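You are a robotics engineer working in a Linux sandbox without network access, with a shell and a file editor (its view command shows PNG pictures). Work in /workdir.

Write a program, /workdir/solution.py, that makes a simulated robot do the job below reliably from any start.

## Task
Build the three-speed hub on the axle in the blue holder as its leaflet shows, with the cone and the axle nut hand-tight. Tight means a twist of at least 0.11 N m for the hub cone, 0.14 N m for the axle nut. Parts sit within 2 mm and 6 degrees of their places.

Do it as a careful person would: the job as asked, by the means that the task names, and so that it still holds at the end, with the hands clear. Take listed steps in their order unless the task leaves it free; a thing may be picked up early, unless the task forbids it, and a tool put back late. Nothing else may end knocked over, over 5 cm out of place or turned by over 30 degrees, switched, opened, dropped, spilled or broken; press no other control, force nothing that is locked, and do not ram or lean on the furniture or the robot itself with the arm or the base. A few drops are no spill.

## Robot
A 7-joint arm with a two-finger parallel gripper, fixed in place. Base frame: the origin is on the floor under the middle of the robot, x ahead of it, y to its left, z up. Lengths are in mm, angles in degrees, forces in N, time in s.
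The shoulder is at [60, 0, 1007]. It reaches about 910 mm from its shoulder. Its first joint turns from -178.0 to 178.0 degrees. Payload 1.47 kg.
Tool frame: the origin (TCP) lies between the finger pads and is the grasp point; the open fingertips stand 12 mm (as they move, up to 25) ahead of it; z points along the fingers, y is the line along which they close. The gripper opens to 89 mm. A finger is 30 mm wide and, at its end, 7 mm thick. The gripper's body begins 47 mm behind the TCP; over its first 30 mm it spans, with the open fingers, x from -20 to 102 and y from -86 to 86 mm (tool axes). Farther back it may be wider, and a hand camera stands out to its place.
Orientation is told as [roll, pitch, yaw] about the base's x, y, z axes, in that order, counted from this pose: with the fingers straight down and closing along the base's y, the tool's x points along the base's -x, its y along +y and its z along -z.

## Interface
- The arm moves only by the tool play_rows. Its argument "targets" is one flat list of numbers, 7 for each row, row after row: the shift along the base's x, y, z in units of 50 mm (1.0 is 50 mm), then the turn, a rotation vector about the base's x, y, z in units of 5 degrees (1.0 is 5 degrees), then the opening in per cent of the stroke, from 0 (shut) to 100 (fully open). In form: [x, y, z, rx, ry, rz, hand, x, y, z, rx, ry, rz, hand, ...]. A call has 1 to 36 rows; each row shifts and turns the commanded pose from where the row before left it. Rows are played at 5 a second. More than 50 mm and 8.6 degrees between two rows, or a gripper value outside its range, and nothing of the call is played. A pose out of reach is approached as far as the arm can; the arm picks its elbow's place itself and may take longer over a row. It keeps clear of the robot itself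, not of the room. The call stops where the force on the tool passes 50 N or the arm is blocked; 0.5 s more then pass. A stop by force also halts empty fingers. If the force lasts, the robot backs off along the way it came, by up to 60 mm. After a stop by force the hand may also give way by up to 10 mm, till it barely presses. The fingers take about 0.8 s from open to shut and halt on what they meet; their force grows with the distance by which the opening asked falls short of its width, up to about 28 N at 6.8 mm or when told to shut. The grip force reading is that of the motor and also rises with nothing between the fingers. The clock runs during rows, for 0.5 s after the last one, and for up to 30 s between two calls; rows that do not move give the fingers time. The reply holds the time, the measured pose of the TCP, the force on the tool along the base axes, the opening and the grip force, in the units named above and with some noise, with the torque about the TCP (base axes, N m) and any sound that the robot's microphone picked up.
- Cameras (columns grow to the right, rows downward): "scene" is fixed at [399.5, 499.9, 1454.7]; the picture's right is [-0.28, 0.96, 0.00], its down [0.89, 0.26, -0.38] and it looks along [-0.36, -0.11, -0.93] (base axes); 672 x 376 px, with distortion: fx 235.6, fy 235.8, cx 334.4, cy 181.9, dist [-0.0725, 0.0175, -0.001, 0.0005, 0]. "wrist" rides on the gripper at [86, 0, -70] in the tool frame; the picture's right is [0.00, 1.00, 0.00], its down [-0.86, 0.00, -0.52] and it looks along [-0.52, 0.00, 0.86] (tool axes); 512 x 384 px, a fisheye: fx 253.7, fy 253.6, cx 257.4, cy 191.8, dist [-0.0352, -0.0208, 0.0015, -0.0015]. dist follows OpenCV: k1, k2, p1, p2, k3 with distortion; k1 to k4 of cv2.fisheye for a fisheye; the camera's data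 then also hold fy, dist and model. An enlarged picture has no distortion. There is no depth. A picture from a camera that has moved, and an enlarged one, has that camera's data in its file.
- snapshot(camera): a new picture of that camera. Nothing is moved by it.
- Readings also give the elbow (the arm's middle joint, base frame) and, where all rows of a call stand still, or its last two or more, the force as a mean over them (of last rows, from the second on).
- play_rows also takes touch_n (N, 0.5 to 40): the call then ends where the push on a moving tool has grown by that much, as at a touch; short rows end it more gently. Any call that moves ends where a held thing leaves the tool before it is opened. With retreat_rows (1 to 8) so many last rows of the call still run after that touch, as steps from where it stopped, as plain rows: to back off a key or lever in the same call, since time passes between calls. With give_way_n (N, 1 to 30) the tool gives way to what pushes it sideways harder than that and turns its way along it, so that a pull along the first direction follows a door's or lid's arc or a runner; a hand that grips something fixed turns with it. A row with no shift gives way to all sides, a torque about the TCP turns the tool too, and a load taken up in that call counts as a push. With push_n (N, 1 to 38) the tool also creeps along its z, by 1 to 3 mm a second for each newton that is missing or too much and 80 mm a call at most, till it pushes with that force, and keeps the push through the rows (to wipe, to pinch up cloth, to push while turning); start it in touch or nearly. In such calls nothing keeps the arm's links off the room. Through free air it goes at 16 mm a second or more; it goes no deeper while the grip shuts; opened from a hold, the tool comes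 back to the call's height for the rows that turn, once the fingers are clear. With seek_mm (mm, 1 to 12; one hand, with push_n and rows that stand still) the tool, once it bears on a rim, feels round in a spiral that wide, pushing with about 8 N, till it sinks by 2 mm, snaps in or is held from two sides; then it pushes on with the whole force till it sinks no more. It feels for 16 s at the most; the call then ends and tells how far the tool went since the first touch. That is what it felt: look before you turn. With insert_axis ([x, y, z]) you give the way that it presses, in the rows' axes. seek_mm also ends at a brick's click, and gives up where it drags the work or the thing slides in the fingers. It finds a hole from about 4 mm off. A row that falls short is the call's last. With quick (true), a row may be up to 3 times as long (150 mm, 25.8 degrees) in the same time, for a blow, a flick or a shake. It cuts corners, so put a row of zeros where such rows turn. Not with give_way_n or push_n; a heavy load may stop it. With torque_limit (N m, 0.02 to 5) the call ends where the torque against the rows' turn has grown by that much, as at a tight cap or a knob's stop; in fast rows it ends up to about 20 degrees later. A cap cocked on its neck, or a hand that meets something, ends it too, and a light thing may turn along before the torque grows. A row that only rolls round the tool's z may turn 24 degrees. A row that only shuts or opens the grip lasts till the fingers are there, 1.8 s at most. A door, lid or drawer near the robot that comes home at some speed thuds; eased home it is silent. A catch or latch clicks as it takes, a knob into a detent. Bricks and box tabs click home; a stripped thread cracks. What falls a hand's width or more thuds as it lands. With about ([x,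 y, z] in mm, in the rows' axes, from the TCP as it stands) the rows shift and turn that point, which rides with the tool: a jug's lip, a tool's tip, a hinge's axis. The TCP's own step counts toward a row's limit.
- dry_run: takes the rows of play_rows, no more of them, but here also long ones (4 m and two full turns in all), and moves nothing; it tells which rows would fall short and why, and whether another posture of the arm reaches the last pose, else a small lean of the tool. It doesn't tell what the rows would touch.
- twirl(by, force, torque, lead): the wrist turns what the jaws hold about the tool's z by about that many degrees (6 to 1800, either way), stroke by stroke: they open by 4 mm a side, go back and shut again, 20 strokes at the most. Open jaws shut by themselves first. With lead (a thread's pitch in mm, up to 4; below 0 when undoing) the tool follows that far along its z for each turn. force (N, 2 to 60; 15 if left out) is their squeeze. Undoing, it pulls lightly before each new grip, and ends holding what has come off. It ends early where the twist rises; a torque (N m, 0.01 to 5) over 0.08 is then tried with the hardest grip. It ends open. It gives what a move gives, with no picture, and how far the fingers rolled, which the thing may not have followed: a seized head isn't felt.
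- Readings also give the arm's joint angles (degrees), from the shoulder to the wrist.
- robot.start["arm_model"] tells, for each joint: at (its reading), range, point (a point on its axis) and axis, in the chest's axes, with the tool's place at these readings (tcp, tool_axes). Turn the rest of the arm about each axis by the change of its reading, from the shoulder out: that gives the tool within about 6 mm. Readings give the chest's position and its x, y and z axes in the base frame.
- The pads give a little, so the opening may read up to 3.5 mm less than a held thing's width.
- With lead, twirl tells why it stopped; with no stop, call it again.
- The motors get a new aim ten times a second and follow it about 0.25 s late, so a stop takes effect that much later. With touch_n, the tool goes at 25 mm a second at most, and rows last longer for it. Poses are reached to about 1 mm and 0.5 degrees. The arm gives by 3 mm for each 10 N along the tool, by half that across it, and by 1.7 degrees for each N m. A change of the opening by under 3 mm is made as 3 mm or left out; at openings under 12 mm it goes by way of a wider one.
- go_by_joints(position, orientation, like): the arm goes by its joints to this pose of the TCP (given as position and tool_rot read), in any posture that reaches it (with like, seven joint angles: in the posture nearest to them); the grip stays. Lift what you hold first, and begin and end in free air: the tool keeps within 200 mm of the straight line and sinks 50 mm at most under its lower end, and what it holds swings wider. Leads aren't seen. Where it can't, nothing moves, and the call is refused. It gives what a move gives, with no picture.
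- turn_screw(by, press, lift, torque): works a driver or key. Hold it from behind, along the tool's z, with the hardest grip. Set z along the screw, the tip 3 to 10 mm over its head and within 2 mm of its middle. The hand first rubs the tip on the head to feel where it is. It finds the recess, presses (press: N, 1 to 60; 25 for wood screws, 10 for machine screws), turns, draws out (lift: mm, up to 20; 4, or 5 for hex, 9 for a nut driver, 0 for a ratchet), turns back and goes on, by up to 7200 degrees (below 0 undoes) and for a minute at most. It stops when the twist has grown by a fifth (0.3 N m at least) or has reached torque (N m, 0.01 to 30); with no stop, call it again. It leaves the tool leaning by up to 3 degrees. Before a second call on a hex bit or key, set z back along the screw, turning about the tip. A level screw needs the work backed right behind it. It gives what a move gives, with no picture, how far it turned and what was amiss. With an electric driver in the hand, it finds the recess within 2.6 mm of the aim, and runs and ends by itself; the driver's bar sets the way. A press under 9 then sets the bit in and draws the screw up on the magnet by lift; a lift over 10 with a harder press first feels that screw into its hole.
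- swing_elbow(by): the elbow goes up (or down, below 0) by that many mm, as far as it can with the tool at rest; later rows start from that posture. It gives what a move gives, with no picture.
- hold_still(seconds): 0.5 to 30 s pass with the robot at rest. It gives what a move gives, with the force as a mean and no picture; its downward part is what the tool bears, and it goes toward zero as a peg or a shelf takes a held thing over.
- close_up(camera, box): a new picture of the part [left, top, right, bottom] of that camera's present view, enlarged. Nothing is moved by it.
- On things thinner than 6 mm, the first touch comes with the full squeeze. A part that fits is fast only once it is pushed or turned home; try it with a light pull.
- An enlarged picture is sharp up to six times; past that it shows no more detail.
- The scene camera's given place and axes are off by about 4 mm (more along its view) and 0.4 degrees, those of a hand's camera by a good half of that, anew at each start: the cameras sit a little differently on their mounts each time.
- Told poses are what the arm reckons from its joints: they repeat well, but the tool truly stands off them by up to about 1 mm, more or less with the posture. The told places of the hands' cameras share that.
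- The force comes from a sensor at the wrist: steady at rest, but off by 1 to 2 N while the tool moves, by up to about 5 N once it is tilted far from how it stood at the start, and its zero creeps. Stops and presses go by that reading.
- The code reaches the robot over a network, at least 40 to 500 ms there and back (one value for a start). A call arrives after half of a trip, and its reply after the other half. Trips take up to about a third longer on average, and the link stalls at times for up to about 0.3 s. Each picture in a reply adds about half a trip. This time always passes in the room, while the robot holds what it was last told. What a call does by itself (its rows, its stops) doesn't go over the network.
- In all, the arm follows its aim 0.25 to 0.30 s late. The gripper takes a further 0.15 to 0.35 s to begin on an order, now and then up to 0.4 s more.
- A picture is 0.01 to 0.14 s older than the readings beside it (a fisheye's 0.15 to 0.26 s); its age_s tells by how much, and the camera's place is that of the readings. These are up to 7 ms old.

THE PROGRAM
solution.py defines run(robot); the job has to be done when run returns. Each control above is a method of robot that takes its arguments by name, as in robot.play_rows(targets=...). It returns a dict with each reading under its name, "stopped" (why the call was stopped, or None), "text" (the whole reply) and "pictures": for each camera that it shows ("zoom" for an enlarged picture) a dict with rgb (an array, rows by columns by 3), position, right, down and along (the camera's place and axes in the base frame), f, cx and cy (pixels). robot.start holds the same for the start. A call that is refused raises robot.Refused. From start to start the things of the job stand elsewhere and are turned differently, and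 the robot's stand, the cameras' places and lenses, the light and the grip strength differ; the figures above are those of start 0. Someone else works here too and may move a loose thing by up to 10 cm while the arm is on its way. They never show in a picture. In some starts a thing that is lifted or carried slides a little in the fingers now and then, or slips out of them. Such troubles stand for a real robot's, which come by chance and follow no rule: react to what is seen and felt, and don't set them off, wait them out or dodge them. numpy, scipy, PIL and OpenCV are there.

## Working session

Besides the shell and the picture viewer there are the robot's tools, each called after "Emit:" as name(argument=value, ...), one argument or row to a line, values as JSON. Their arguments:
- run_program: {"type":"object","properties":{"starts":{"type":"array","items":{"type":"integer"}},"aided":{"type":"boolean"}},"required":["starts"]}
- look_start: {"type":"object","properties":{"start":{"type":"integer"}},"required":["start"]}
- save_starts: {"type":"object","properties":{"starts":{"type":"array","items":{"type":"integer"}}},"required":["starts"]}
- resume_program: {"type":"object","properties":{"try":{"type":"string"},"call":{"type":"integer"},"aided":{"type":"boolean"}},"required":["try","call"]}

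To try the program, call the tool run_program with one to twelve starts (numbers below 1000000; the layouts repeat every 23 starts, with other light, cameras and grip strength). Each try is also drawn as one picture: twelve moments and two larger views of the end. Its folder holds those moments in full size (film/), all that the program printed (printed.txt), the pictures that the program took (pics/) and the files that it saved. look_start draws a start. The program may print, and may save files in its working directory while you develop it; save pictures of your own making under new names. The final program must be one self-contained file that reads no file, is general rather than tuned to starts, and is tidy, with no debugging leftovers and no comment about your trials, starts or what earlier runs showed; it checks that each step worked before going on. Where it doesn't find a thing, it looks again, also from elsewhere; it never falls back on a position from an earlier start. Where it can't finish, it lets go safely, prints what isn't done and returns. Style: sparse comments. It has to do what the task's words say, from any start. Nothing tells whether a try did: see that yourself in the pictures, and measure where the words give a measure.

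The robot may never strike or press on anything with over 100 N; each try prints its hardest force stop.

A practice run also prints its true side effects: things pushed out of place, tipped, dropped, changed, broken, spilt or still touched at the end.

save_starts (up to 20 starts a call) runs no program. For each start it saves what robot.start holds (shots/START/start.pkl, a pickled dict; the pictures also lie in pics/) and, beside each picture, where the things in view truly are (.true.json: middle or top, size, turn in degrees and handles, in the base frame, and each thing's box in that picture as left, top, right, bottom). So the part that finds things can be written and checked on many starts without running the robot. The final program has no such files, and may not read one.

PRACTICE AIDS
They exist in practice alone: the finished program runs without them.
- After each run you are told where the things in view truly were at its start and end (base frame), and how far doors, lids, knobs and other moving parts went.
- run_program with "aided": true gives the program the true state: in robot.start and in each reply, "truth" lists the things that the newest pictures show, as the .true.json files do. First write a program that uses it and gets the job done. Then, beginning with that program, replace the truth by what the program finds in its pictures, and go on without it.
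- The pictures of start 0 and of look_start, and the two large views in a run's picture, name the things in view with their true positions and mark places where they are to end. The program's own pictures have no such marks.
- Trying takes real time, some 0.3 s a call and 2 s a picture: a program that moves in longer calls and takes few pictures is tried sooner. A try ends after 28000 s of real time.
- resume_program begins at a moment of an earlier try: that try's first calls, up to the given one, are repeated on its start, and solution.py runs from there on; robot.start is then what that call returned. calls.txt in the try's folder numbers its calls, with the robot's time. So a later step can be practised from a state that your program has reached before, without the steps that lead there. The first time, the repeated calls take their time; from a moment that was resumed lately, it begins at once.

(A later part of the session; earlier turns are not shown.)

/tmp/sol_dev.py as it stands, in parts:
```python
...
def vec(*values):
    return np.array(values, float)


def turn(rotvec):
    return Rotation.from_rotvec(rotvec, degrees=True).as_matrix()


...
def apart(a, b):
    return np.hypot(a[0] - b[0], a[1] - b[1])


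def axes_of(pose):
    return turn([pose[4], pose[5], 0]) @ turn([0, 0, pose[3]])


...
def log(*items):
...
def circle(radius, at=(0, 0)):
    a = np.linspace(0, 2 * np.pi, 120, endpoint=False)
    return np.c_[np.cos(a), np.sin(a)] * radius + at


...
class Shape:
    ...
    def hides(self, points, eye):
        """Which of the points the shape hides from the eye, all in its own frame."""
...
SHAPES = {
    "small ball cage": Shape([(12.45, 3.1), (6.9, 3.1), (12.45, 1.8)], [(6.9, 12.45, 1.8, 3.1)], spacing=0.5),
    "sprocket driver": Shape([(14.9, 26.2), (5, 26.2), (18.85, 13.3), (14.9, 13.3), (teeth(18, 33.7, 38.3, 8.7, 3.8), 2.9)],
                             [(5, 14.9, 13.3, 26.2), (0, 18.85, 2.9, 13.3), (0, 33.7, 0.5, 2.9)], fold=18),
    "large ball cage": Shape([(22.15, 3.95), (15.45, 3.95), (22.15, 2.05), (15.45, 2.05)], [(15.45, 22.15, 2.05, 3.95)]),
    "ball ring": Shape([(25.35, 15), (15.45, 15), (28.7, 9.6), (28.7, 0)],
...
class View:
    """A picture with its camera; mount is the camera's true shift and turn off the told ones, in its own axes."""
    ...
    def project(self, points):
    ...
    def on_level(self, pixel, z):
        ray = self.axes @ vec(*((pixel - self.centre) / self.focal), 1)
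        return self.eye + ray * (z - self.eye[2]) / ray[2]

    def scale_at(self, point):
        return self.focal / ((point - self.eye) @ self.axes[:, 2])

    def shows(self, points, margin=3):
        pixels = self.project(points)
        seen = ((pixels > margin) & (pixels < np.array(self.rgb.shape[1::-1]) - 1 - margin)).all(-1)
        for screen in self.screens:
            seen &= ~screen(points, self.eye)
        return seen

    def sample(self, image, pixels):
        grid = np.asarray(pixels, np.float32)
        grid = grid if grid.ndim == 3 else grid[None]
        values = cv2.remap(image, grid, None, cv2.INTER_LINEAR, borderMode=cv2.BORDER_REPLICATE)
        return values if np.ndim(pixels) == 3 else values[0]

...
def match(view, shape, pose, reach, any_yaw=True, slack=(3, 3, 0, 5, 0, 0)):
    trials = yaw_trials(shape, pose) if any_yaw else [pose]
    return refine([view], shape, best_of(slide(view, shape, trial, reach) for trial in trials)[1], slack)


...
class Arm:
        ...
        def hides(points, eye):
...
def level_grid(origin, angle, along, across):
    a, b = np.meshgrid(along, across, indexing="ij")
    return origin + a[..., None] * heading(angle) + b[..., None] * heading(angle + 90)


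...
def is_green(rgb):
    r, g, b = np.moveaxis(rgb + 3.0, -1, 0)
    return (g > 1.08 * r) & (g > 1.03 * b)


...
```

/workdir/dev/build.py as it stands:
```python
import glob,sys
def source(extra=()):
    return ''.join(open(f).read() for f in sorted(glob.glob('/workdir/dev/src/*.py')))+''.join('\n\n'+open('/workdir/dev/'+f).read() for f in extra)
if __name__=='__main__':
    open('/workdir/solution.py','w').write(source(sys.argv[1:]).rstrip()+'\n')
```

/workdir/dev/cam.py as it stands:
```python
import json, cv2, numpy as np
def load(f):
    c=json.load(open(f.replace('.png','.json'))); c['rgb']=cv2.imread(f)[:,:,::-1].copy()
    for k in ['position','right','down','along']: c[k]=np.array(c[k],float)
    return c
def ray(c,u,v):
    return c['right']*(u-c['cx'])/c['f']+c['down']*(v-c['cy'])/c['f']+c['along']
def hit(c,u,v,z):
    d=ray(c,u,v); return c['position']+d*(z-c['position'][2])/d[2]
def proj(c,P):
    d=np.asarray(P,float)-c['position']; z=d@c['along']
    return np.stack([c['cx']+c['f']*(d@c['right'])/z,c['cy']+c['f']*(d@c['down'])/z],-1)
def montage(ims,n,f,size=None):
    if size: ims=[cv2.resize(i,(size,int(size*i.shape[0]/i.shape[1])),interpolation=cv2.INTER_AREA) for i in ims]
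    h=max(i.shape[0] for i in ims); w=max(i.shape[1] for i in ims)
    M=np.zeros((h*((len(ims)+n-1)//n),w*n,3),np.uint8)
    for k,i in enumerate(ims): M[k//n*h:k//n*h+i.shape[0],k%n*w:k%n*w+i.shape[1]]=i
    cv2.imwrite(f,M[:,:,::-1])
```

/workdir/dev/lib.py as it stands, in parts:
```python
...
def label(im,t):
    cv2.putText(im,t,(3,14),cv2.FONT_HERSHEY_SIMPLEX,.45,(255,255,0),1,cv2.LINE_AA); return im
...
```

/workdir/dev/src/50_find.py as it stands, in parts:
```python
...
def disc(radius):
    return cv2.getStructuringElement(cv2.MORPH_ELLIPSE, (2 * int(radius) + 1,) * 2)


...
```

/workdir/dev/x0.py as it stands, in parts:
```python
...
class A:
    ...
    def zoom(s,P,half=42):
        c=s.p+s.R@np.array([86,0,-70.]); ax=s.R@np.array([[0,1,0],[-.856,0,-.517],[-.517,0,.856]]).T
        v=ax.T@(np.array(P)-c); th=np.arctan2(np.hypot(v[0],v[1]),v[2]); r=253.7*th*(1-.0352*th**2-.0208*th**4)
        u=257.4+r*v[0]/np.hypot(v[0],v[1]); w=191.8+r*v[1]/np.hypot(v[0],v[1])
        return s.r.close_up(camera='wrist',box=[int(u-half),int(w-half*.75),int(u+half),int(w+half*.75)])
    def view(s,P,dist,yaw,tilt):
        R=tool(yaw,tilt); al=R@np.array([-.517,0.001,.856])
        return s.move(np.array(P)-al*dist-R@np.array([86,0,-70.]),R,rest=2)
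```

Emit:
run_program(
  starts=[15,16,17,18,19,20,21,22],
)

```text
start 15: the program ran to its end; ended at 58 s after 33 calls; force stops 0; side effects: none; picture: runs/012_start15/film.png
truly, at the start (base frame, mm): small ball cage middle [302.0, 338.0, 761.0], turned -43.0 degrees; sprocket driver middle [417.0, 394.0, 753.0], turned 136.0 degrees; large ball cage middle [506.0, 458.0, 743.0], turned 146.0 degrees; ball ring middle [372.0, 540.0, 747.0], turned -45.0 degrees; clutch sleeve middle [203.0, 371.0, 745.0], turned -81.0 degrees; sliding clutch middle [533.0, 387.0, 744.0], turned -2.0 degrees; planet carrier middle [525.0, 134.0, 751.0], turned -134.0 degrees; sun gear middle [302.0, 451.0, 744.0], turned 86.0 degrees; gear ring middle [657.0, 304.0, 746.0], turned -65.0 degrees; carrier cover middle [723.0, 30.0, 745.0], turned -134.0 degrees; thrust washer middle [369.0, 275.0, 760.0], turned -43.0 degrees; hub shell middle [723.0, 226.0, 774.0], turned -133.0 degrees; small ball cage middle [335.0, 307.0, 761.0], turned -43.0 degrees; lock washer middle [403.0, 244.0, 760.0], turned -43.0 degrees; hub cone middle [647.0, -5.0, 747.0], turned 6.0 degrees; axle nut middle [514.0, 231.0, 744.0], turned 23.0 degrees
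truly, at the end (base frame, mm): small ball cage middle [302.0, 338.0, 761.0], turned -43.0 degrees; sprocket driver middle [417.0, 394.0, 753.0], turned 136.0 degrees; large ball cage middle [506.0, 458.0, 743.0], turned 146.0 degrees; ball ring middle [372.0, 540.0, 747.0], turned -45.0 degrees; clutch sleeve middle [203.0, 371.0, 745.0], turned -81.0 degrees; sliding clutch middle [533.0, 387.0, 744.0], turned -2.0 degrees; planet carrier middle [525.0, 134.0, 751.0], turned -134.0 degrees; planet gear middle [590.0, 352.0, 744.0], turned -171.0 degrees; planet gear middle [597.0, 16.0, 744.0], turned 13.0 degrees; planet gear middle [758.0, 83.0, 744.0], turned 0.0 degrees; gear ring middle [657.0, 304.0, 746.0], turned -65.0 degrees; carrier cover middle [723.0, 30.0, 745.0], turned -134.0 degrees; thrust washer middle [369.0, 275.0, 760.0], turned -43.0 degrees; hub shell middle [723.0, 226.0, 774.0], turned -133.0 degrees; small ball cage middle [335.0, 307.0, 761.0], turned -43.0 degrees; lock washer middle [403.0, 244.0, 760.0], turned -43.0 degrees

start 16: the program ran to its end; ended at 65 s after 33 calls; force stops 0; side effects: none; picture: runs/012_start16/film.png
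truly, at the start (base frame, mm): small ball cage middle [163.0, 464.0, 761.0], turned -74.0 degrees; sprocket driver middle [249.0, 608.0, 753.0], turned 46.0 degrees; large ball cage middle [327.0, 412.0, 743.0], turned -98.0 degrees; ball ring middle [274.0, 479.0, 747.0], turned 52.0 degrees; clutch sleeve middle [381.0, 667.0, 745.0], turned -39.0 degrees; sliding clutch middle [326.0, 312.0, 744.0], turned 111.0 degrees; planet carrier middle [528.0, 359.0, 751.0], turned -27.0 degrees; sun gear middle [446.0, 441.0, 744.0], turned 125.0 degrees; planet gear middle [335.0, 190.0, 744.0], turned 9.0 degrees; gear ring middle [569.0, 231.0, 746.0], turned -27.0 degrees; carrier cover middle [443.0, 171.0, 745.0], turned -75.0 degrees; thrust washer middle [188.0, 375.0, 760.0], turned -74.0 degrees; hub shell middle [599.0, 33.0, 774.0], turned -81.0 degrees; small ball cage middle [175.0, 420.0, 761.0], turned -74.0 degrees; lock washer middle [200.0, 331.0, 760.0], turned -74.0 degrees; hub cone middle [464.0, 248.0, 747.0], turned 114.0 degrees
truly, at the end (base frame, mm): small ball cage middle [163.0, 464.0, 761.0], turned -74.0 degrees; sprocket driver middle [249.0, 608.0, 753.0], turned 46.0 degrees; large ball cage middle [327.0, 412.0, 743.0], turned -98.0 degrees; ball ring middle [274.0, 479.0, 747.0], turned 52.0 degrees; clutch sleeve middle [381.0, 667.0, 745.0], turned -39.0 degrees; sliding clutch middle [326.0, 312.0, 744.0], turned 111.0 degrees; planet carrier middle [528.0, 359.0, 751.0], turned -27.0 degrees; sun gear middle [446.0, 441.0, 744.0], turned 125.0 degrees; planet gear middle [687.0, 277.0, 744.0], turned 51.0 degrees; planet gear middle [460.0, 58.0, 744.0], turned -72.0 degrees; planet gear middle [335.0, 190.0, 744.0],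 turned 9.0 degrees; gear ring middle [569.0, 231.0, 746.0], turned -27.0 degrees; carrier cover middle [443.0, 171.0, 745.0], turned -75.0 degrees; thrust washer middle [188.0, 375.0, 760.0], turned -74.0 degrees; hub shell middle [599.0, 33.0, 774.0], turned -81.0 degrees; small ball cage middle [175.0, 420.0, 761.0], turned -74.0 degrees

start 17: the program ran to its end; ended at 55 s after 33 calls; force stops 0; side effects: none; picture: runs/012_start17/film.png
truly, at the start (base frame, mm): small ball cage middle [520.0, -353.0, 761.0], turned 178.0 degrees; sprocket driver middle [681.0, -461.0, 753.0], turned 23.0 degrees; large ball cage middle [347.0, -427.0, 743.0], turned -33.0 degrees; ball ring middle [497.0, -621.0, 747.0], turned 131.0 degrees; clutch sleeve middle [286.0, -470.0, 745.0], turned -17.0 degrees; sliding clutch middle [295.0, -625.0, 744.0], turned -49.0 degrees; planet carrier middle [634.0, -629.0, 751.0], turned -51.0 degrees; sun gear middle [440.0, -457.0, 744.0], turned 7.0 degrees; planet gear middle [238.0, -576.0, 744.0], turned 8.0 degrees; planet gear middle [431.0, -603.0, 744.0], turned -9.0 degrees; planet gear middle [194.0, -363.0, 744.0], turned 51.0 degrees; gear ring middle [223.0, -485.0, 746.0], turned -35.0 degrees; carrier cover middle [178.0, -617.0, 745.0], turned 79.0 degrees; thrust washer middle [428.0, -349.0, 760.0], turned 178.0 degrees; hub shell middle [97.0, -422.0, 774.0], turned 72.0 degrees; small ball cage middle [474.0, -351.0, 761.0], turned 178.0 degrees
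truly, at the end (base frame, mm): small ball cage middle [520.0, -353.0, 761.0], turned 178.0 degrees; sprocket driver middle [681.0, -461.0, 753.0], turned 23.0 degrees; large ball cage middle [347.0, -427.0, 743.0], turned -33.0 degrees; ball ring middle [497.0, -621.0, 747.0], turned 131.0 degrees; clutch sleeve middle [286.0, -470.0, 745.0], turned -17.0 degrees; sliding clutch middle [295.0, -625.0, 744.0], turned -49.0 degrees; planet carrier middle [634.0, -629.0, 751.0], turned -51.0 degrees; sun gear middle [440.0, -457.0, 744.0], turned 7.0 degrees; planet gear middle [238.0, -576.0, 744.0], turned 8.0 degrees; planet gear middle [431.0, -603.0, 744.0], turned -9.0 degrees; planet gear middle [194.0, -363.0, 744.0], turned 51.0 degrees; gear ring middle [223.0, -485.0, 746.0], turned -35.0 degrees; carrier cover middle [178.0, -617.0, 745.0], turned 79.0 degrees; thrust washer middle [428.0, -349.0, 760.0], turned 178.0 degrees; hub shell middle [97.0, -422.0, 774.0], turned 72.0 degrees; small ball cage middle [474.0, -351.0, 761.0], turned 178.0 degrees

start 18: the program ran to its end; ended at 57 s after 33 calls; force stops 0; side effects: none; picture: runs/012_start18/film.png
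truly, at the start (base frame, mm): small ball cage middle [361.0, 166.0, 761.0], turned -48.0 degrees; sprocket driver middle [614.0, 400.0, 753.0], turned -157.0 degrees; large ball cage middle [517.0, 291.0, 743.0], turned -169.0 degrees; ball ring middle [597.0, -14.0, 747.0], turned 118.0 degrees; sliding clutch middle [559.0, 208.0, 744.0], turned -178.0 degrees; planet carrier middle [491.0, 158.0, 751.0], turned -9.0 degrees; sun gear middle [544.0, 52.0, 744.0], turned -54.0 degrees; gear ring middle [629.0, -97.0, 746.0], turned 145.0 degrees; carrier cover middle [780.0, 77.0, 745.0], turned -14.0 degrees; thrust washer middle [423.0, 98.0, 760.0], turned -48.0 degrees; hub shell middle [803.0, -54.0, 774.0], turned 58.0 degrees; small ball cage middle [392.0, 132.0, 761.0], turned -48.0 degrees; lock washer middle [454.0, 64.0, 760.0], turned -48.0 degrees; hub cone middle [712.0, -213.0, 747.0], turned -175.0 degrees; axle nut middle [703.0, -14.0, 744.0], turned 28.0 degrees; pedal dust cap middle [258.0, 350.0, 756.0], turned -45.0 degrees
truly, at the end (base frame, mm): small ball cage middle [361.0, 166.0, 761.0], turned -48.0 degrees; sprocket driver middle [614.0, 400.0, 753.0], turned -157.0 degrees; large ball cage middle [517.0, 291.0, 743.0], turned -169.0 degrees; ball ring middle [597.0, -14.0, 747.0], turned 118.0 degrees; clutch sleeve middle [614.0, 279.0, 745.0], turned 92.0 degrees; sliding clutch middle [559.0, 208.0, 744.0], turned -178.0 degrees; planet carrier middle [491.0, 158.0, 751.0], turned -9.0 degrees; sun gear middle [544.0, 52.0, 744.0], turned -54.0 degrees; planet gear middle [686.0, 189.0, 744.0], turned -123.0 degrees; planet gear middle [736.0, -101.0, 744.0], turned -4.0 degrees; planet gear middle [842.0, 22.0, 744.0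], turned 108.0 degrees; gear ring middle [629.0, -97.0, 746.0], turned 145.0 degrees; carrier cover middle [780.0, 77.0, 745.0], turned -14.0 degrees; thrust washer middle [423.0, 98.0, 760.0], turned -48.0 degrees; hub shell middle [803.0, -54.0, 774.0], turned 58.0 degrees; small ball cage middle [392.0, 132.0, 761.0], turned -48.0 degrees

start 19: the program ran to its end; ended at 61 s after 33 calls; force stops 0; side effects: none; picture: runs/012_start19/film.png
truly, at the start (base frame, mm): small ball cage middle [627.0, 136.0, 761.0], turned -127.0 degrees; sprocket driver middle [775.0, 118.0, 753.0], turned -117.0 degrees; large ball cage middle [758.0, -124.0, 743.0], turned -158.0 degrees; ball ring middle [431.0, -46.0, 747.0], turned -34.0 degrees; clutch sleeve middle [632.0, -283.0, 745.0], turned -90.0 degrees; sliding clutch middle [463.0, -279.0, 744.0], turned 149.0 degrees; planet carrier middle [660.0, -73.0, 751.0], turned -8.0 degrees; sun gear middle [719.0, 186.0, 744.0], turned -47.0 degrees; planet gear middle [658.0, 67.0, 744.0], turned -61.0 degrees; planet gear middle [281.0, -266.0, 744.0], turned -117.0 degrees; planet gear middle [543.0, -297.0, 744.0], turned 109.0 degrees; gear ring middle [480.0, -117.0, 746.0], turned 168.0 degrees; carrier cover middle [412.0, -173.0, 745.0], turned 67.0 degrees; thrust washer middle [572.0, 62.0, 760.0], turned -127.0 degrees; hub shell middle [485.0, -393.0, 774.0], turned -55.0 degrees; small ball cage middle [600.0, 99.0, 761.0], turned -127.0 degrees
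truly, at the end (base frame, mm): small ball cage middle [627.0, 136.0, 761.0], turned -127.0 degrees; sprocket driver middle [775.0, 118.0, 753.0], turned -117.0 degrees; large ball cage middle [758.0, -124.0, 743.0], turned -158.0 degrees; clutch sleeve middle [632.0, -283.0, 745.0], turned -90.0 degrees; sliding clutch middle [463.0, -279.0, 744.0], turned 149.0 degrees; planet carrier middle [660.0, -73.0, 751.0], turned -8.0 degrees; sun gear middle [719.0, 186.0, 744.0], turned -47.0 degrees; planet gear middle [658.0, 67.0, 744.0], turned -61.0 degrees; planet gear middle [281.0, -266.0, 744.0], turned -117.0 degrees; planet gear middle [543.0, -297.0, 744.0], turned 109.0 degrees; gear ring middle [480.0, -117.0, 746.0], turned 168.0 degrees; carrier cover middle [412.0, -173.0, 745.0], turned 67.0 degrees; thrust washer middle [572.0, 62.0, 760.0], turned -127.0 degrees; hub shell middle [485.0, -393.0, 774.0], turned -55.0 degrees; small ball cage middle [600.0, 99.0, 761.0], turned -127.0 degrees; lock washer middle [545.0, 25.0, 760.0], turned -127.0 degrees

start 20: the program ran to its end; ended at 54 s after 33 calls; force stops 0; side effects: none; picture: runs/012_start20/film.png
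truly, at the start (base frame, mm): small ball cage middle [414.0, 273.0, 761.0], turned -84.0 degrees; sprocket driver middle [496.0, 369.0, 753.0], turned 118.0 degrees; large ball cage middle [632.0, 16.0, 743.0], turned -144.0 degrees; ball ring middle [519.0, 218.0, 747.0], turned -177.0 degrees; clutch sleeve middle [687.0, 281.0, 745.0], turned -113.0 degrees; sliding clutch middle [611.0, 171.0, 744.0], turned 8.0 degrees; planet carrier middle [465.0, 35.0, 751.0], turned 59.0 degrees; planet gear middle [341.0, -139.0, 744.0], turned 125.0 degrees; planet gear middle [356.0, 103.0, 744.0], turned -171.0 degrees; gear ring middle [428.0, -189.0, 746.0], turned 117.0 degrees; carrier cover middle [475.0, -72.0, 745.0], turned 88.0 degrees; thrust washer middle [424.0, 181.0, 760.0], turned -84.0 degrees; hub shell middle [574.0, -83.0, 774.0], turned 112.0 degrees; small ball cage middle [419.0, 227.0, 761.0], turned -84.0 degrees; lock washer middle [429.0, 135.0, 760.0], turned -84.0 degrees; hub cone middle [541.0, -240.0, 747.0], turned -170.0 degrees
truly, at the end (base frame, mm): small ball cage middle [414.0, 273.0, 761.0], turned -84.0 degrees; sprocket driver middle [496.0, 369.0, 753.0], turned 118.0 degrees; large ball cage middle [632.0, 16.0, 743.0], turned -144.0 degrees; ball ring middle [519.0, 218.0, 747.0], turned -177.0 degrees; clutch sleeve middle [687.0, 281.0, 745.0], turned -113.0 degrees; sliding clutch middle [611.0, 171.0, 744.0], turned 8.0 degrees; planet carrier middle [465.0, 35.0, 751.0], turned 59.0 degrees; sun gear middle [426.0, -25.0, 744.0], turned 100.0 degrees; planet gear middle [635.0, -241.0, 744.0], turned -31.0 degrees; planet gear middle [341.0, -139.0, 744.0], turned 125.0 degrees; planet gear middle [356.0, 103.0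, 744.0], turned -171.0 degrees; gear ring middle [428.0, -189.0, 746.0], turned 117.0 degrees; carrier cover middle [475.0, -72.0, 745.0], turned 88.0 degrees; thrust washer middle [424.0, 181.0, 760.0], turned -84.0 degrees; hub shell middle [574.0, -83.0, 774.0], turned 112.0 degrees; small ball cage middle [419.0, 227.0, 761.0], turned -84.0 degrees

start 21: the program ran to its end; ended at 68 s after 33 calls; force stops 0; side effects: none; picture: runs/012_start21/film.png
truly, at the start (base frame, mm): small ball cage middle [590.0, 94.0, 761.0], turned -117.0 degrees; sprocket driver middle [479.0, -124.0, 753.0], turned -135.0 degrees; large ball cage middle [773.0, -103.0, 743.0], turned 68.0 degrees; ball ring middle [643.0, -81.0, 747.0], turned 105.0 degrees; sliding clutch middle [744.0, 68.0, 744.0], turned -12.0 degrees; planet carrier middle [797.0, -13.0, 751.0], turned 18.0 degrees; planet gear middle [408.0, -167.0, 744.0], turned 174.0 degrees; planet gear middle [441.0, -210.0, 744.0], turned 2.0 degrees; planet gear middle [380.0, -200.0, 744.0], turned -105.0 degrees; gear ring middle [340.0, -137.0, 746.0], turned 52.0 degrees; carrier cover middle [571.0, -306.0, 745.0], turned 126.0 degrees; thrust washer middle [548.0, 12.0, 760.0], turned -117.0 degrees; hub shell middle [472.0, -390.0, 774.0], turned -54.0 degrees; small ball cage middle [569.0, 53.0, 761.0], turned -117.0 degrees; hub cone middle [433.0, -37.0, 747.0], turned 94.0 degrees; axle nut middle [354.0, -323.0, 744.0], turned 97.0 degrees
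truly, at the end (base frame, mm): small ball cage middle [590.0, 94.0, 761.0], turned -117.0 degrees; sprocket driver middle [479.0, -124.0, 753.0], turned -135.0 degrees; large ball cage middle [773.0, -103.0, 743.0], turned 68.0 degrees; ball ring middle [643.0, -81.0, 747.0], turned 105.0 degrees; clutch sleeve middle [861.0, 48.0, 745.0], turned 108.0 degrees; sliding clutch middle [744.0, 68.0, 744.0], turned -12.0 degrees; planet carrier middle [797.0, -13.0, 751.0], turned 18.0 degrees; sun gear middle [679.0, -141.0, 744.0], turned -93.0 degrees; planet gear middle [408.0, -167.0, 744.0], turned 174.0 degrees; planet gear middle [441.0, -210.0, 744.0], turned 2.0 degrees; planet gear middle [380.0, -200.0, 744.0], turned -105.0 degrees; gear ring middle [340.0, -137.0, 746.0], turned 52.0 degrees; carrier cover middle [571.0, -306.0, 745.0], turned 126.0 degrees; thrust washer middle [548.0, 12.0, 760.0], turned -117.0 degrees; hub shell middle [472.0, -390.0, 774.0], turned -54.0 degrees; small ball cage middle [569.0, 53.0, 761.0], turned -117.0 degrees

start 22: the program ran to its end; ended at 57 s after 33 calls; force stops 0; side effects: none; picture: runs/012_start22/film.png
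truly, at the start (base frame, mm): small ball cage middle [392.0, 215.0, 761.0], turned -42.0 degrees; sprocket driver middle [279.0, 259.0, 753.0], turned -122.0 degrees; large ball cage middle [638.0, 224.0, 743.0], turned -13.0 degrees; ball ring middle [567.0, 301.0, 747.0], turned 103.0 degrees; clutch sleeve middle [552.0, 412.0, 745.0], turned 112.0 degrees; sliding clutch middle [447.0, 27.0, 744.0], turned 136.0 degrees; planet carrier middle [415.0, 337.0, 751.0], turned 150.0 degrees; sun gear middle [570.0, 71.0, 744.0], turned 86.0 degrees; planet gear middle [707.0, 195.0, 744.0], turned -44.0 degrees; gear ring middle [674.0, -149.0, 746.0], turned -55.0 degrees; carrier cover middle [576.0, 6.0, 745.0], turned -52.0 degrees; thrust washer middle [460.0, 152.0, 760.0], turned -42.0 degrees; hub shell middle [680.0, -1.0, 774.0], turned -137.0 degrees; small ball cage middle [426.0, 183.0, 761.0], turned -42.0 degrees; lock washer middle [494.0, 121.0, 760.0], turned -42.0 degrees; hub cone middle [517.0, 53.0, 747.0], turned -107.0 degrees
truly, at the end (base frame, mm): small ball cage middle [392.0, 215.0, 761.0], turned -42.0 degrees; sprocket driver middle [279.0, 259.0, 753.0], turned -122.0 degrees; large ball cage middle [638.0, 224.0, 743.0], turned -13.0 degrees; ball ring middle [567.0, 301.0, 747.0], turned 103.0 degrees; clutch sleeve middle [552.0, 412.0, 745.0], turned 112.0 degrees; sliding clutch middle [447.0, 27.0, 744.0], turned 136.0 degrees; planet carrier middle [415.0, 337.0, 751.0], turned 150.0 degrees; sun gear middle [570.0, 71.0, 744.0], turned 86.0 degrees; planet gear middle [707.0, 195.0, 744.0], turned -44.0 degrees; planet gear middle [816.0, 108.0, 744.0], turned -94.0 degrees; planet gear middle [584.0, -109.0, 744.0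], turned -6.0 degrees; gear ring middle [674.0, -149.0, 746.0], turned -55.0 degrees; carrier cover middle [576.0, 6.0, 745.0], turned -52.0 degrees; thrust washer middle [460.0, 152.0, 760.0], turned -42.0 degrees; hub shell middle [680.0, -1.0, 774.0], turned -137.0 degrees; small ball cage middle [426.0, 183.0, 761.0], turned -42.0 degrees
```

```bash
cd /workdir/dev
cat > data.py <<'E'
from lib import *
import re
def run_dir(n):
    return sorted(glob.glob(f'/workdir/runs/01[012]_start{n}'))[-1]
def survey(n):
    d=run_dir(n); l=[x for x in open(d+'/log.txt') if x.startswith('mount')][0]
    m,p=[np.array(g.split(),float) for g in re.findall(r'\[([^\]]*)\]',l)[:2]]
    return [View(load(f),m) for f in sorted(glob.glob(d+'/pics/*zoom.png'))[-8:]],p
def truth(n):
    T={}
    for f in glob.glob(f'/workdir/shots/{n}/pics/*.true.json'):
        for t in json.load(open(f))['things']:
            if 'centre' in t: T[(t['name'],tuple(t['centre']))]=t
    return list(T.values())
E
cat > x1.py <<'E'
from data import *
import collections
R={'sprocket driver':(22,32,2.9),'large ball cage':(16,21.5,4),'ball ring':(16.5,24.5,15),'clutch sleeve':(5.5,7.2,11),'sliding clutch':(6,9,7.8),'planet carrier':(6,21,5.9),'sun gear':(5.3,7,9),'planet gear':(3,6,9),'gear ring':(22.8,24.7,11.6),'carrier cover':(6,19,3),'hub shell':(19,35,55),'hub cone':(5.5,10.5,14.5),'axle nut':(5.5,8,7.7),'small ball cage':(7.5,12,22),'thrust washer':(6,10,21),'lock washer':(6,9,20.7)}
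S=collections.defaultdict(list); mats=[]
for n in range(23):
    V,p=survey(n)
    for v in V:
        im=v.rgb.astype('f4'); mat=np.median(im[is_green(im)],0); mats.append(mat)
        for t in truth(n):
            if t['name'] in R:
                a,b,z=R[t['name']]
                P=np.vstack([np.c_[circle(r,t['centre'][:2]),np.full(120,740+z)] for r in np.linspace(a,b,4)])
                if not v.shows(P,8).all(): continue
                s,q=match(v,SHAPES[t['name']],vec(*t['centre'][:2],t['foot_top_z'][0]+.5,t['yaw'],0,0),4,False)
                P[:,:2]+=q[:2]-t['centre'][:2]
                c=np.median(v.sample(im,v.project(P)),0)/mat
                S[t['name']].append([np.log(c[0]/c[1]),np.log(c[2]/c[1]),np.log(c[1]),s])
                if t['name']=='thrust washer':
                    P=np.c_[circle(18,t['centre'][:2]),np.full(120,752)]
                    c=np.median(v.sample(im,v.project(P)),0)/mat
                    S['wood'].append([np.log(c[0]/c[1]),np.log(c[2]/c[1]),np.log(c[1]),s])
mats=np.array(mats); print(np.percentile(mats,[0,50,100],axis=0).T.ravel(), np.percentile(mats/mats[:,1:2],[0,50,100],axis=0).T.ravel())
for k,a in S.items(): print(f'{k:18}',len(a),*np.percentile(a,[0,50,100],axis=0).T)
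E
python3 x1.py
```

```text
[ 71.  94. 128.  90. 116. 155.  75.  98. 135.] [0.73 0.81 0.89 1.   1.   1.   0.78 0.85 0.91]
gear ring          34 [0.09 0.15 0.17] [0.11 0.17 0.19] [-1.07 -0.87 -0.64] [0.5  0.58 0.65]
carrier cover      49 [0.21 0.23 0.25] [0.13 0.15 0.18] [-0.07  0.23  0.55] [0.54 0.64 0.66]
hub cone           20 [0.18 0.2  0.22] [0.21 0.22 0.25] [-0.96 -0.7  -0.51] [0.64 0.72 0.78]
small ball cage    63 [0.32 0.43 0.47] [-0.57 -0.48 -0.3 ] [-0.3   0.01  0.44] [0.4  0.52 0.7 ]
large ball cage    40 [0.28 0.4  0.44] [-0.52 -0.42 -0.28] [-0.12  0.09  0.44] [0.55 0.68 0.75]
planet carrier     42 [0.22 0.23 0.26] [0.14 0.15 0.17] [-0.03  0.28  0.68] [0.49 0.57 0.61]
thrust washer      33 [0.71 0.79 0.82] [-0.54 -0.48 -0.42] [-0.52 -0.32  0.26] [0.63 0.69 0.75]
wood               33 [0.44 0.49 0.51] [-0.28 -0.24 -0.15] [-0.13 -0.04  0.15] [0.63 0.69 0.75]
lock washer        30 [0.23 0.25 0.27] [0.08 0.1  0.13] [-0.13  0.1   0.54] [0.74 0.77 0.81]
sprocket driver    38 [0.19 0.21 0.22] [0.22 0.24 0.26] [-1.04 -0.74 -0.33] [0.5  0.64 0.71]
ball ring          36 [0.22 0.24 0.26] [0.09 0.11 0.15] [-0.08  0.45  0.72] [0.6  0.66 0.76]
sliding clutch     43 [0.18 0.2  0.22] [0.2  0.23 0.25] [-1.   -0.74 -0.25] [0.44 0.52 0.59]
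sun gear           35 [0.14 0.17 0.24] [0.12 0.19 0.23] [-1.1  -0.88 -0.49] [0.24 0.34 0.4 ]
clutch sleeve      33 [0.53 0.67 0.72] [-0.36 -0.32 -0.27] [-0.47 -0.22  0.13] [0.65 0.71 0.77]
planet gear        84 [0.41 0.47 0.51] [-0.94 -0.86 -0.74] [-0.28  0.11  0.5 ] [0.19 0.36 0.54]
hub shell          26 [0.23 0.25 0.26] [0.09 0.11 0.13] [-0.02  0.36  0.7 ] [0.6  0.66 0.69]
axle nut           16 [0.19 0.24 0.26] [0.1  0.12 0.14] [0.09 0.47 0.7 ] [0.6  0.66 0.76]
```

```bash
cd /workdir/dev; cat > x2.py <<'E'
from data import *
ims=[]
for n in range(23):
    V,p=survey(n)
    g=level_grid(p[:3],p[3],np.arange(300,-300,-2.),np.arange(600,-400,-2.))
    out=np.zeros(g.shape,'u1'); best=np.full(g.shape[:2],1e9)
    for v in V:
        px=v.project(g); d=np.abs(px-256).max(-1); m=v.shows(g)&(d<best); best[m]=d[m]; out[m]=v.sample(cv2.GaussianBlur(v.rgb,(0,0),1),px)[m]
    cv2.line(out,(0,80),(500,80),(255,0,0),1)
    ims.append(label(out,str(n)))
montage(ims[:12],3,'/tmp/a.png'); montage(ims[12:],3,'/tmp/b.png')
E
python3 x2.py
```

```text
(no output)
```

View /tmp/a.png

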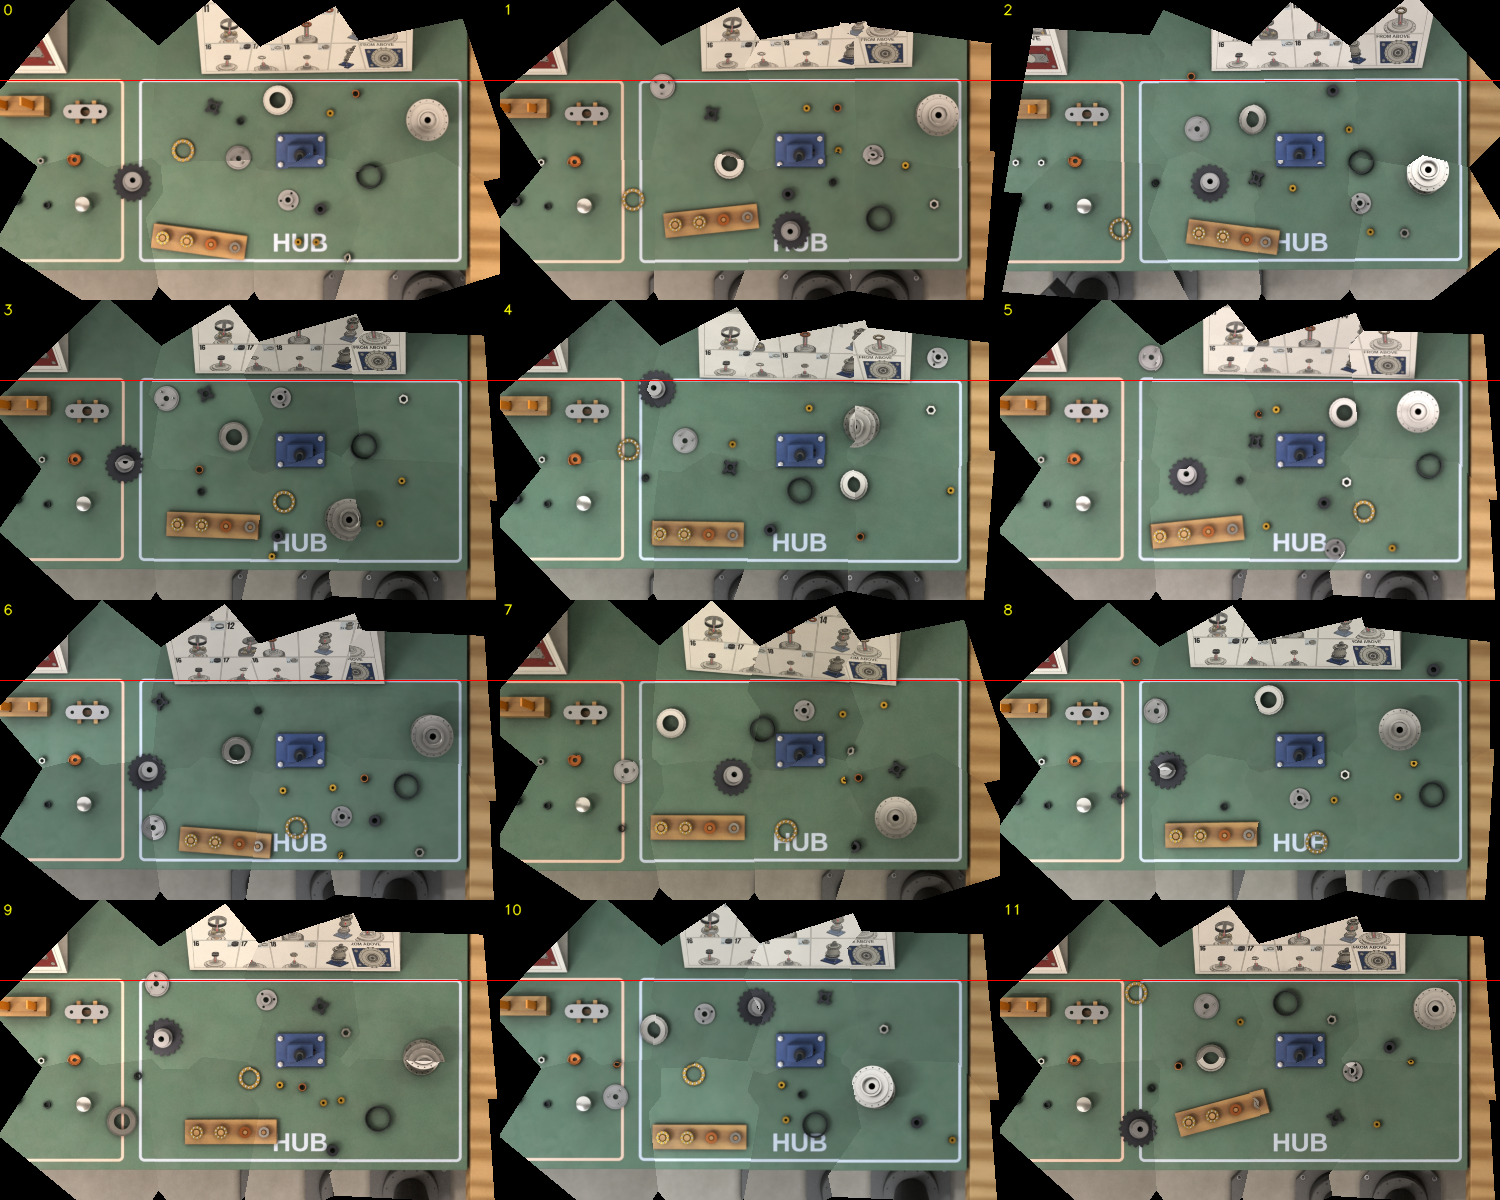

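```bash
cd /workdir/dev
cat >> src/50_find.py <<'E'
def paints(rgb, mat):
    """Masks of the colours that parts have, told against the mat's colour."""
    ratio = np.log((cv2.GaussianBlur(rgb.astype(np.float32), (0, 0), 0.8) + 2) / np.float32(mat + 2))
    red, light, blue = ratio[..., 0] - ratio[..., 1], ratio[..., 1], ratio[..., 2] - ratio[..., 1]
    plain = (red > 0.11) & (red < 0.38) & (blue > -0.02) & (blue < 0.42)
    black = (plain & (light < -0.25)) | (plain & (blue > red) & (light < 0.1)) | (light < -1.1)
    steel = plain & (light > -0.6) & (blue < red + 0.01)
    return {"black": black, "steel": steel, "grey": black | steel,
            "gold": (blue < -0.3) & (blue < -0.95 * red),
            "copper": (red > 0.42) & (blue < -0.1) & (blue > -0.85 * red),
            "red": (red > 0.62) & (blue < -0.1) & (blue > -0.85 * red),
            "wood": (red > 0.36) & (red < 0.62) & (blue < -0.08) & (blue > -0.8 * red),
            "mat": np.hypot(red, blue) < 0.11}


def cover_of(view, mask, shape, pose):
    """How much more of the mask lies within the shape's silhouette than round it."""
    span = np.linspace(-1, 1, 40) * (shape.radius + 4)
    grid = level_grid(vec(0, 0, shape.height / 2), 0, span, span).reshape(-1, 3)
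    grid = grid[np.hypot(grid[:, 0], grid[:, 1]) < span[-1]]
    eye = (view.eye - pose[:3]) @ axes_of(pose)
    inside = shape.hides(2 * grid - eye, eye)
    world = grid @ axes_of(pose).T + pose[:3]
    seen, values = view.shows(world), view.sample(np.float32(mask), view.project(world))
    if min((seen & inside).sum(), (seen & ~inside).sum()) < 10:
        return 0.0
    return float(values[seen & inside].mean() - values[seen & ~inside].mean())


def ring_spots(view, mask, inner, outer, z, count=5):
    """Where the mask shows rings of these radii on that level."""
    cell = max(outer / 14, 0.6)
    middle = view.on_level(np.array(view.rgb.shape[1::-1]) / 2, z)
    span = 0.9 * len(view.rgb) / view.scale_at(middle)
    grid = level_grid(middle, 0, np.arange(-span, span, cell), np.arange(-span, span, cell))
    top = view.sample(np.float32(mask), view.project(grid)) * view.shows(grid)
    reach = int((outer + 5) / cell)
    r = cell * np.hypot(*np.mgrid[-reach:reach + 1, -reach:reach + 1])
    ring, hole, rim = (r > inner) & (r < outer), r < inner - 1, (r > outer + 1) & (r < outer + 5)
    merit = cv2.filter2D(top, -1, ring / ring.sum() - 0.25 * hole / hole.sum() - 0.75 * rim / rim.sum())
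    peaks = (merit > 0.25) & (merit >= cv2.dilate(merit, disc(reach // 2)))
    return grid[peaks][np.argsort(-merit[peaks])[:count]]


E
cat > x3.py <<'E'
from data import *
import collections
LOOKS={'sprocket driver':('grey',5,36,3),'large ball cage':('gold',15.5,22,4),'ball ring':('steel',15.5,28,12),'clutch sleeve':('copper',5,7.5,11),'sliding clutch':('black',5,13,7.8),'planet carrier':('steel',5,24.7,4),'sun gear':('black',4,8,7),'planet gear':('gold',2.3,7,9),'gear ring':('black',22,25.5,11),'carrier cover':('steel',5,20.3,3),'hub shell':('steel',5,36,55),'hub cone':('black',3,11.4,12),'axle nut':('steel',5,9,7.7),'small ball cage':('gold',7,12.5,3),'thrust washer':('red',5,11,2),'lock washer':('steel',5,10,2)}
out=[]
for n in map(int,sys.argv[2:]):
    V,p=survey(n); t0=time.time(); T=truth(n)
    for vi,v in enumerate(V):
        im=v.rgb.astype('f4'); mat=np.median(im[is_green(im)],0); P=paints(v.rgb,mat)
        for k,(pa,a,b,z) in LOOKS.items():
            lev=p[2]+19*(k in ('small ball cage','thrust washer','lock washer'))
            for s in ring_spots(v,P[pa],a,b,lev+z):
                if not v.shows(s+np.c_[circle(b+2),np.zeros(120)]).all(): continue
                q=vec(s[0],s[1],lev,0,0,0)
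                c0=cover_of(v,P[pa],SHAPES[k],q)
                if c0<0.15: continue
                sc,q=match(v,SHAPES[k],q,3)
                c=cover_of(v,P[pa],SHAPES[k],q)
                near=[t['name'] for t in T if apart(t['centre'],q)<5]
                l=(q[:3]-p[:3])@turn([0,0,p[3]])
                out.append((n,vi,k,sc,c,c0,near,l[:2].round()))
    print(n,round(time.time()-t0,1),end='; ')
pickle.dump(out,open(f'/tmp/det{sys.argv[1]}.pkl','wb'))
E
export OMP_NUM_THREADS=1; python3 x3.py a $(seq 0 11) & python3 x3.py b $(seq 12 22); wait
cat > x4.py <<'E'
from data import *
import collections
O=pickle.load(open('/tmp/deta.pkl','rb'))+pickle.load(open('/tmp/detb.pkl','rb'))
TR={n:collections.Counter(t['name'] for t in truth(n)) for n in range(23)}
for k in SHAPES:
    need={'planet gear':3,'small ball cage':2}.get(k,1)
    good=np.array([o[3:6] for o in O if o[2]==k and k in o[6]]); bad=sorted([o for o in O if o[2]==k and k not in o[6] and TR[o[0]][k]>=need],key=lambda o:-o[3]-o[4])
    print(f'{k:17}',len(good),*np.percentile(good,[0,10,50],axis=0).T,'sum',(good[:,0]+good[:,1]).min().round(2),'bad',len(bad),[(round(o[3],2),round(o[4],2),*o[7].astype(int).tolist()) for o in bad[:3]])
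E
python3 x4.py | sed 's/np.float64//g'
```

```text
12 16.2; 13 15.7; 14 15.6; 15 15.9; 16 17.1; 17 14.6; 18 18.0; 19 15.8; 20 17.3; 21 15.7; 22 16.7; 0 16.6; 1 16.6; 2 16.5; 3 16.7; 4 16.1; 5 15.6; 6 15.3; 7 15.8; 8 17.0; 9 15.5; 10 15.7; 11 16.9; small ball cage   63 [0.4  0.45 0.51] [0.21 0.24 0.33] [0.22 0.26 0.34] sum 0.64 bad 25 [((0.32), 0.23, 89, 578), ((0.32), 0.21, 83, 583), ((0.31), 0.2, 86, 528)]
sprocket driver   38 [0.5  0.56 0.64] [0.65 0.75 0.8 ] [0.66 0.71 0.79] sum 1.2 bad 266 [((0.21), 0.67, 99, 42), ((0.21), 0.67, 100, 42), ((0.21), 0.67, 100, 42)]
large ball cage   43 [0.55 0.62 0.69] [0.24 0.29 0.38] [0.27 0.31 0.38] sum 0.85 bad 0 []
ball ring         36 [0.6  0.62 0.65] [0.76 0.81 0.87] [0.67 0.74 0.82] sum 1.44 bad 88 [((0.41), 0.18, 102, 238), ((0.41), 0.18, 101, 238), ((0.41), 0.18, 101, 238)]
clutch sleeve     34 [0.65 0.68 0.71] [0.4  0.47 0.65] [0.33 0.39 0.56] sum 1.12 bad 248 [((0.2), 0.71, 77, 594), ((0.18), 0.67, 83, 594), ((0.52), 0.32, -170, 273)]
sliding clutch    41 [0.44 0.48 0.52] [0.78 0.82 0.86] [0.29 0.35 0.48] sum 1.24 bad 346 [((0.19), 0.55, -200, -59), ((0.2), 0.52, -209, -5), ((0.16), 0.55, 186, -293)]
planet carrier    42 [0.55 0.59 0.64] [0.75 0.8  0.87] [0.76 0.79 0.86] sum 1.38 bad 209 [((0.46), 0.73, -47, -204), ((0.48), 0.69, 74, 191), ((0.5), 0.67, -11, -146)]
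sun gear          37 [0.22 0.28 0.34] [0.43 0.5  0.61] [0.4  0.45 0.56] sum 0.73 bad 383 [((0.33), 0.39, -204, 66), ((0.29), 0.43, 74, 3), ((0.28), 0.43, 98, 282)]
planet gear       85 [0.19 0.25 0.36] [0.56 0.83 0.87] [0.56 0.66 0.74] sum 0.74 bad 141 [((0.12), 0.63, 93, 545), ((0.13), 0.56, 92, 598), ((0.08), 0.56, 86, 543)]
gear ring         34 [0.5  0.55 0.58] [0.36 0.59 0.74] [0.48 0.54 0.62] sum 0.91 bad 23 [((0.31), 0.53, -37, 268), ((0.32), 0.52, -38, 265), ((0.31), 0.52, -43, 307)]
carrier cover     49 [0.59 0.69 0.73] [0.74 0.77 0.82] [0.75 0.76 0.8 ] sum 1.36 bad 274 [((0.47), 0.91, -79, 344), ((0.44), 0.94, -161, 20), ((0.45), 0.9, -62, 336)]
thrust washer     33 [0.63 0.66 0.69] [0.8  0.8  0.83] [0.78 0.83 0.85] sum 1.46 bad 51 [((0.65), 0.74, -18, 449), ((0.64), 0.75, -13, 447), ((0.63), 0.75, -15, 446)]
hub shell         26 [0.6  0.61 0.66] [0.47 0.56 0.65] [0.45 0.51 0.63] sum 1.08 bad 209 [((0.09), 0.66, 147, 111), ((0.11), 0.63, 160, -165), ((0.33), 0.4, 75, -15)]
hub cone          20 [0.64 0.68 0.72] [0.63 0.66 0.71] [0.63 0.65 0.71] sum 1.3 bad 278 [((0.52), 0.63, 11, 0), ((0.5), 0.64, 11, 0), ((0.51), 0.63, 11, -1)]
lock washer       28 [0.74 0.75 0.77] [0.86 0.87 0.88] [0.84 0.86 0.89] sum 1.61 bad 302 [((0.49), 0.74, -77, -71), ((0.52), 0.66, -135, -119), ((0.54), 0.63, 45, -161)]
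axle nut          16 [0.6  0.62 0.66] [0.57 0.63 0.71] [0.53 0.63 0.72] sum 1.21 bad 116 [((0.46), 0.54, -183, 124), ((0.44), 0.55, -149, 63), ((0.42), 0.56, -155, 142)]
```

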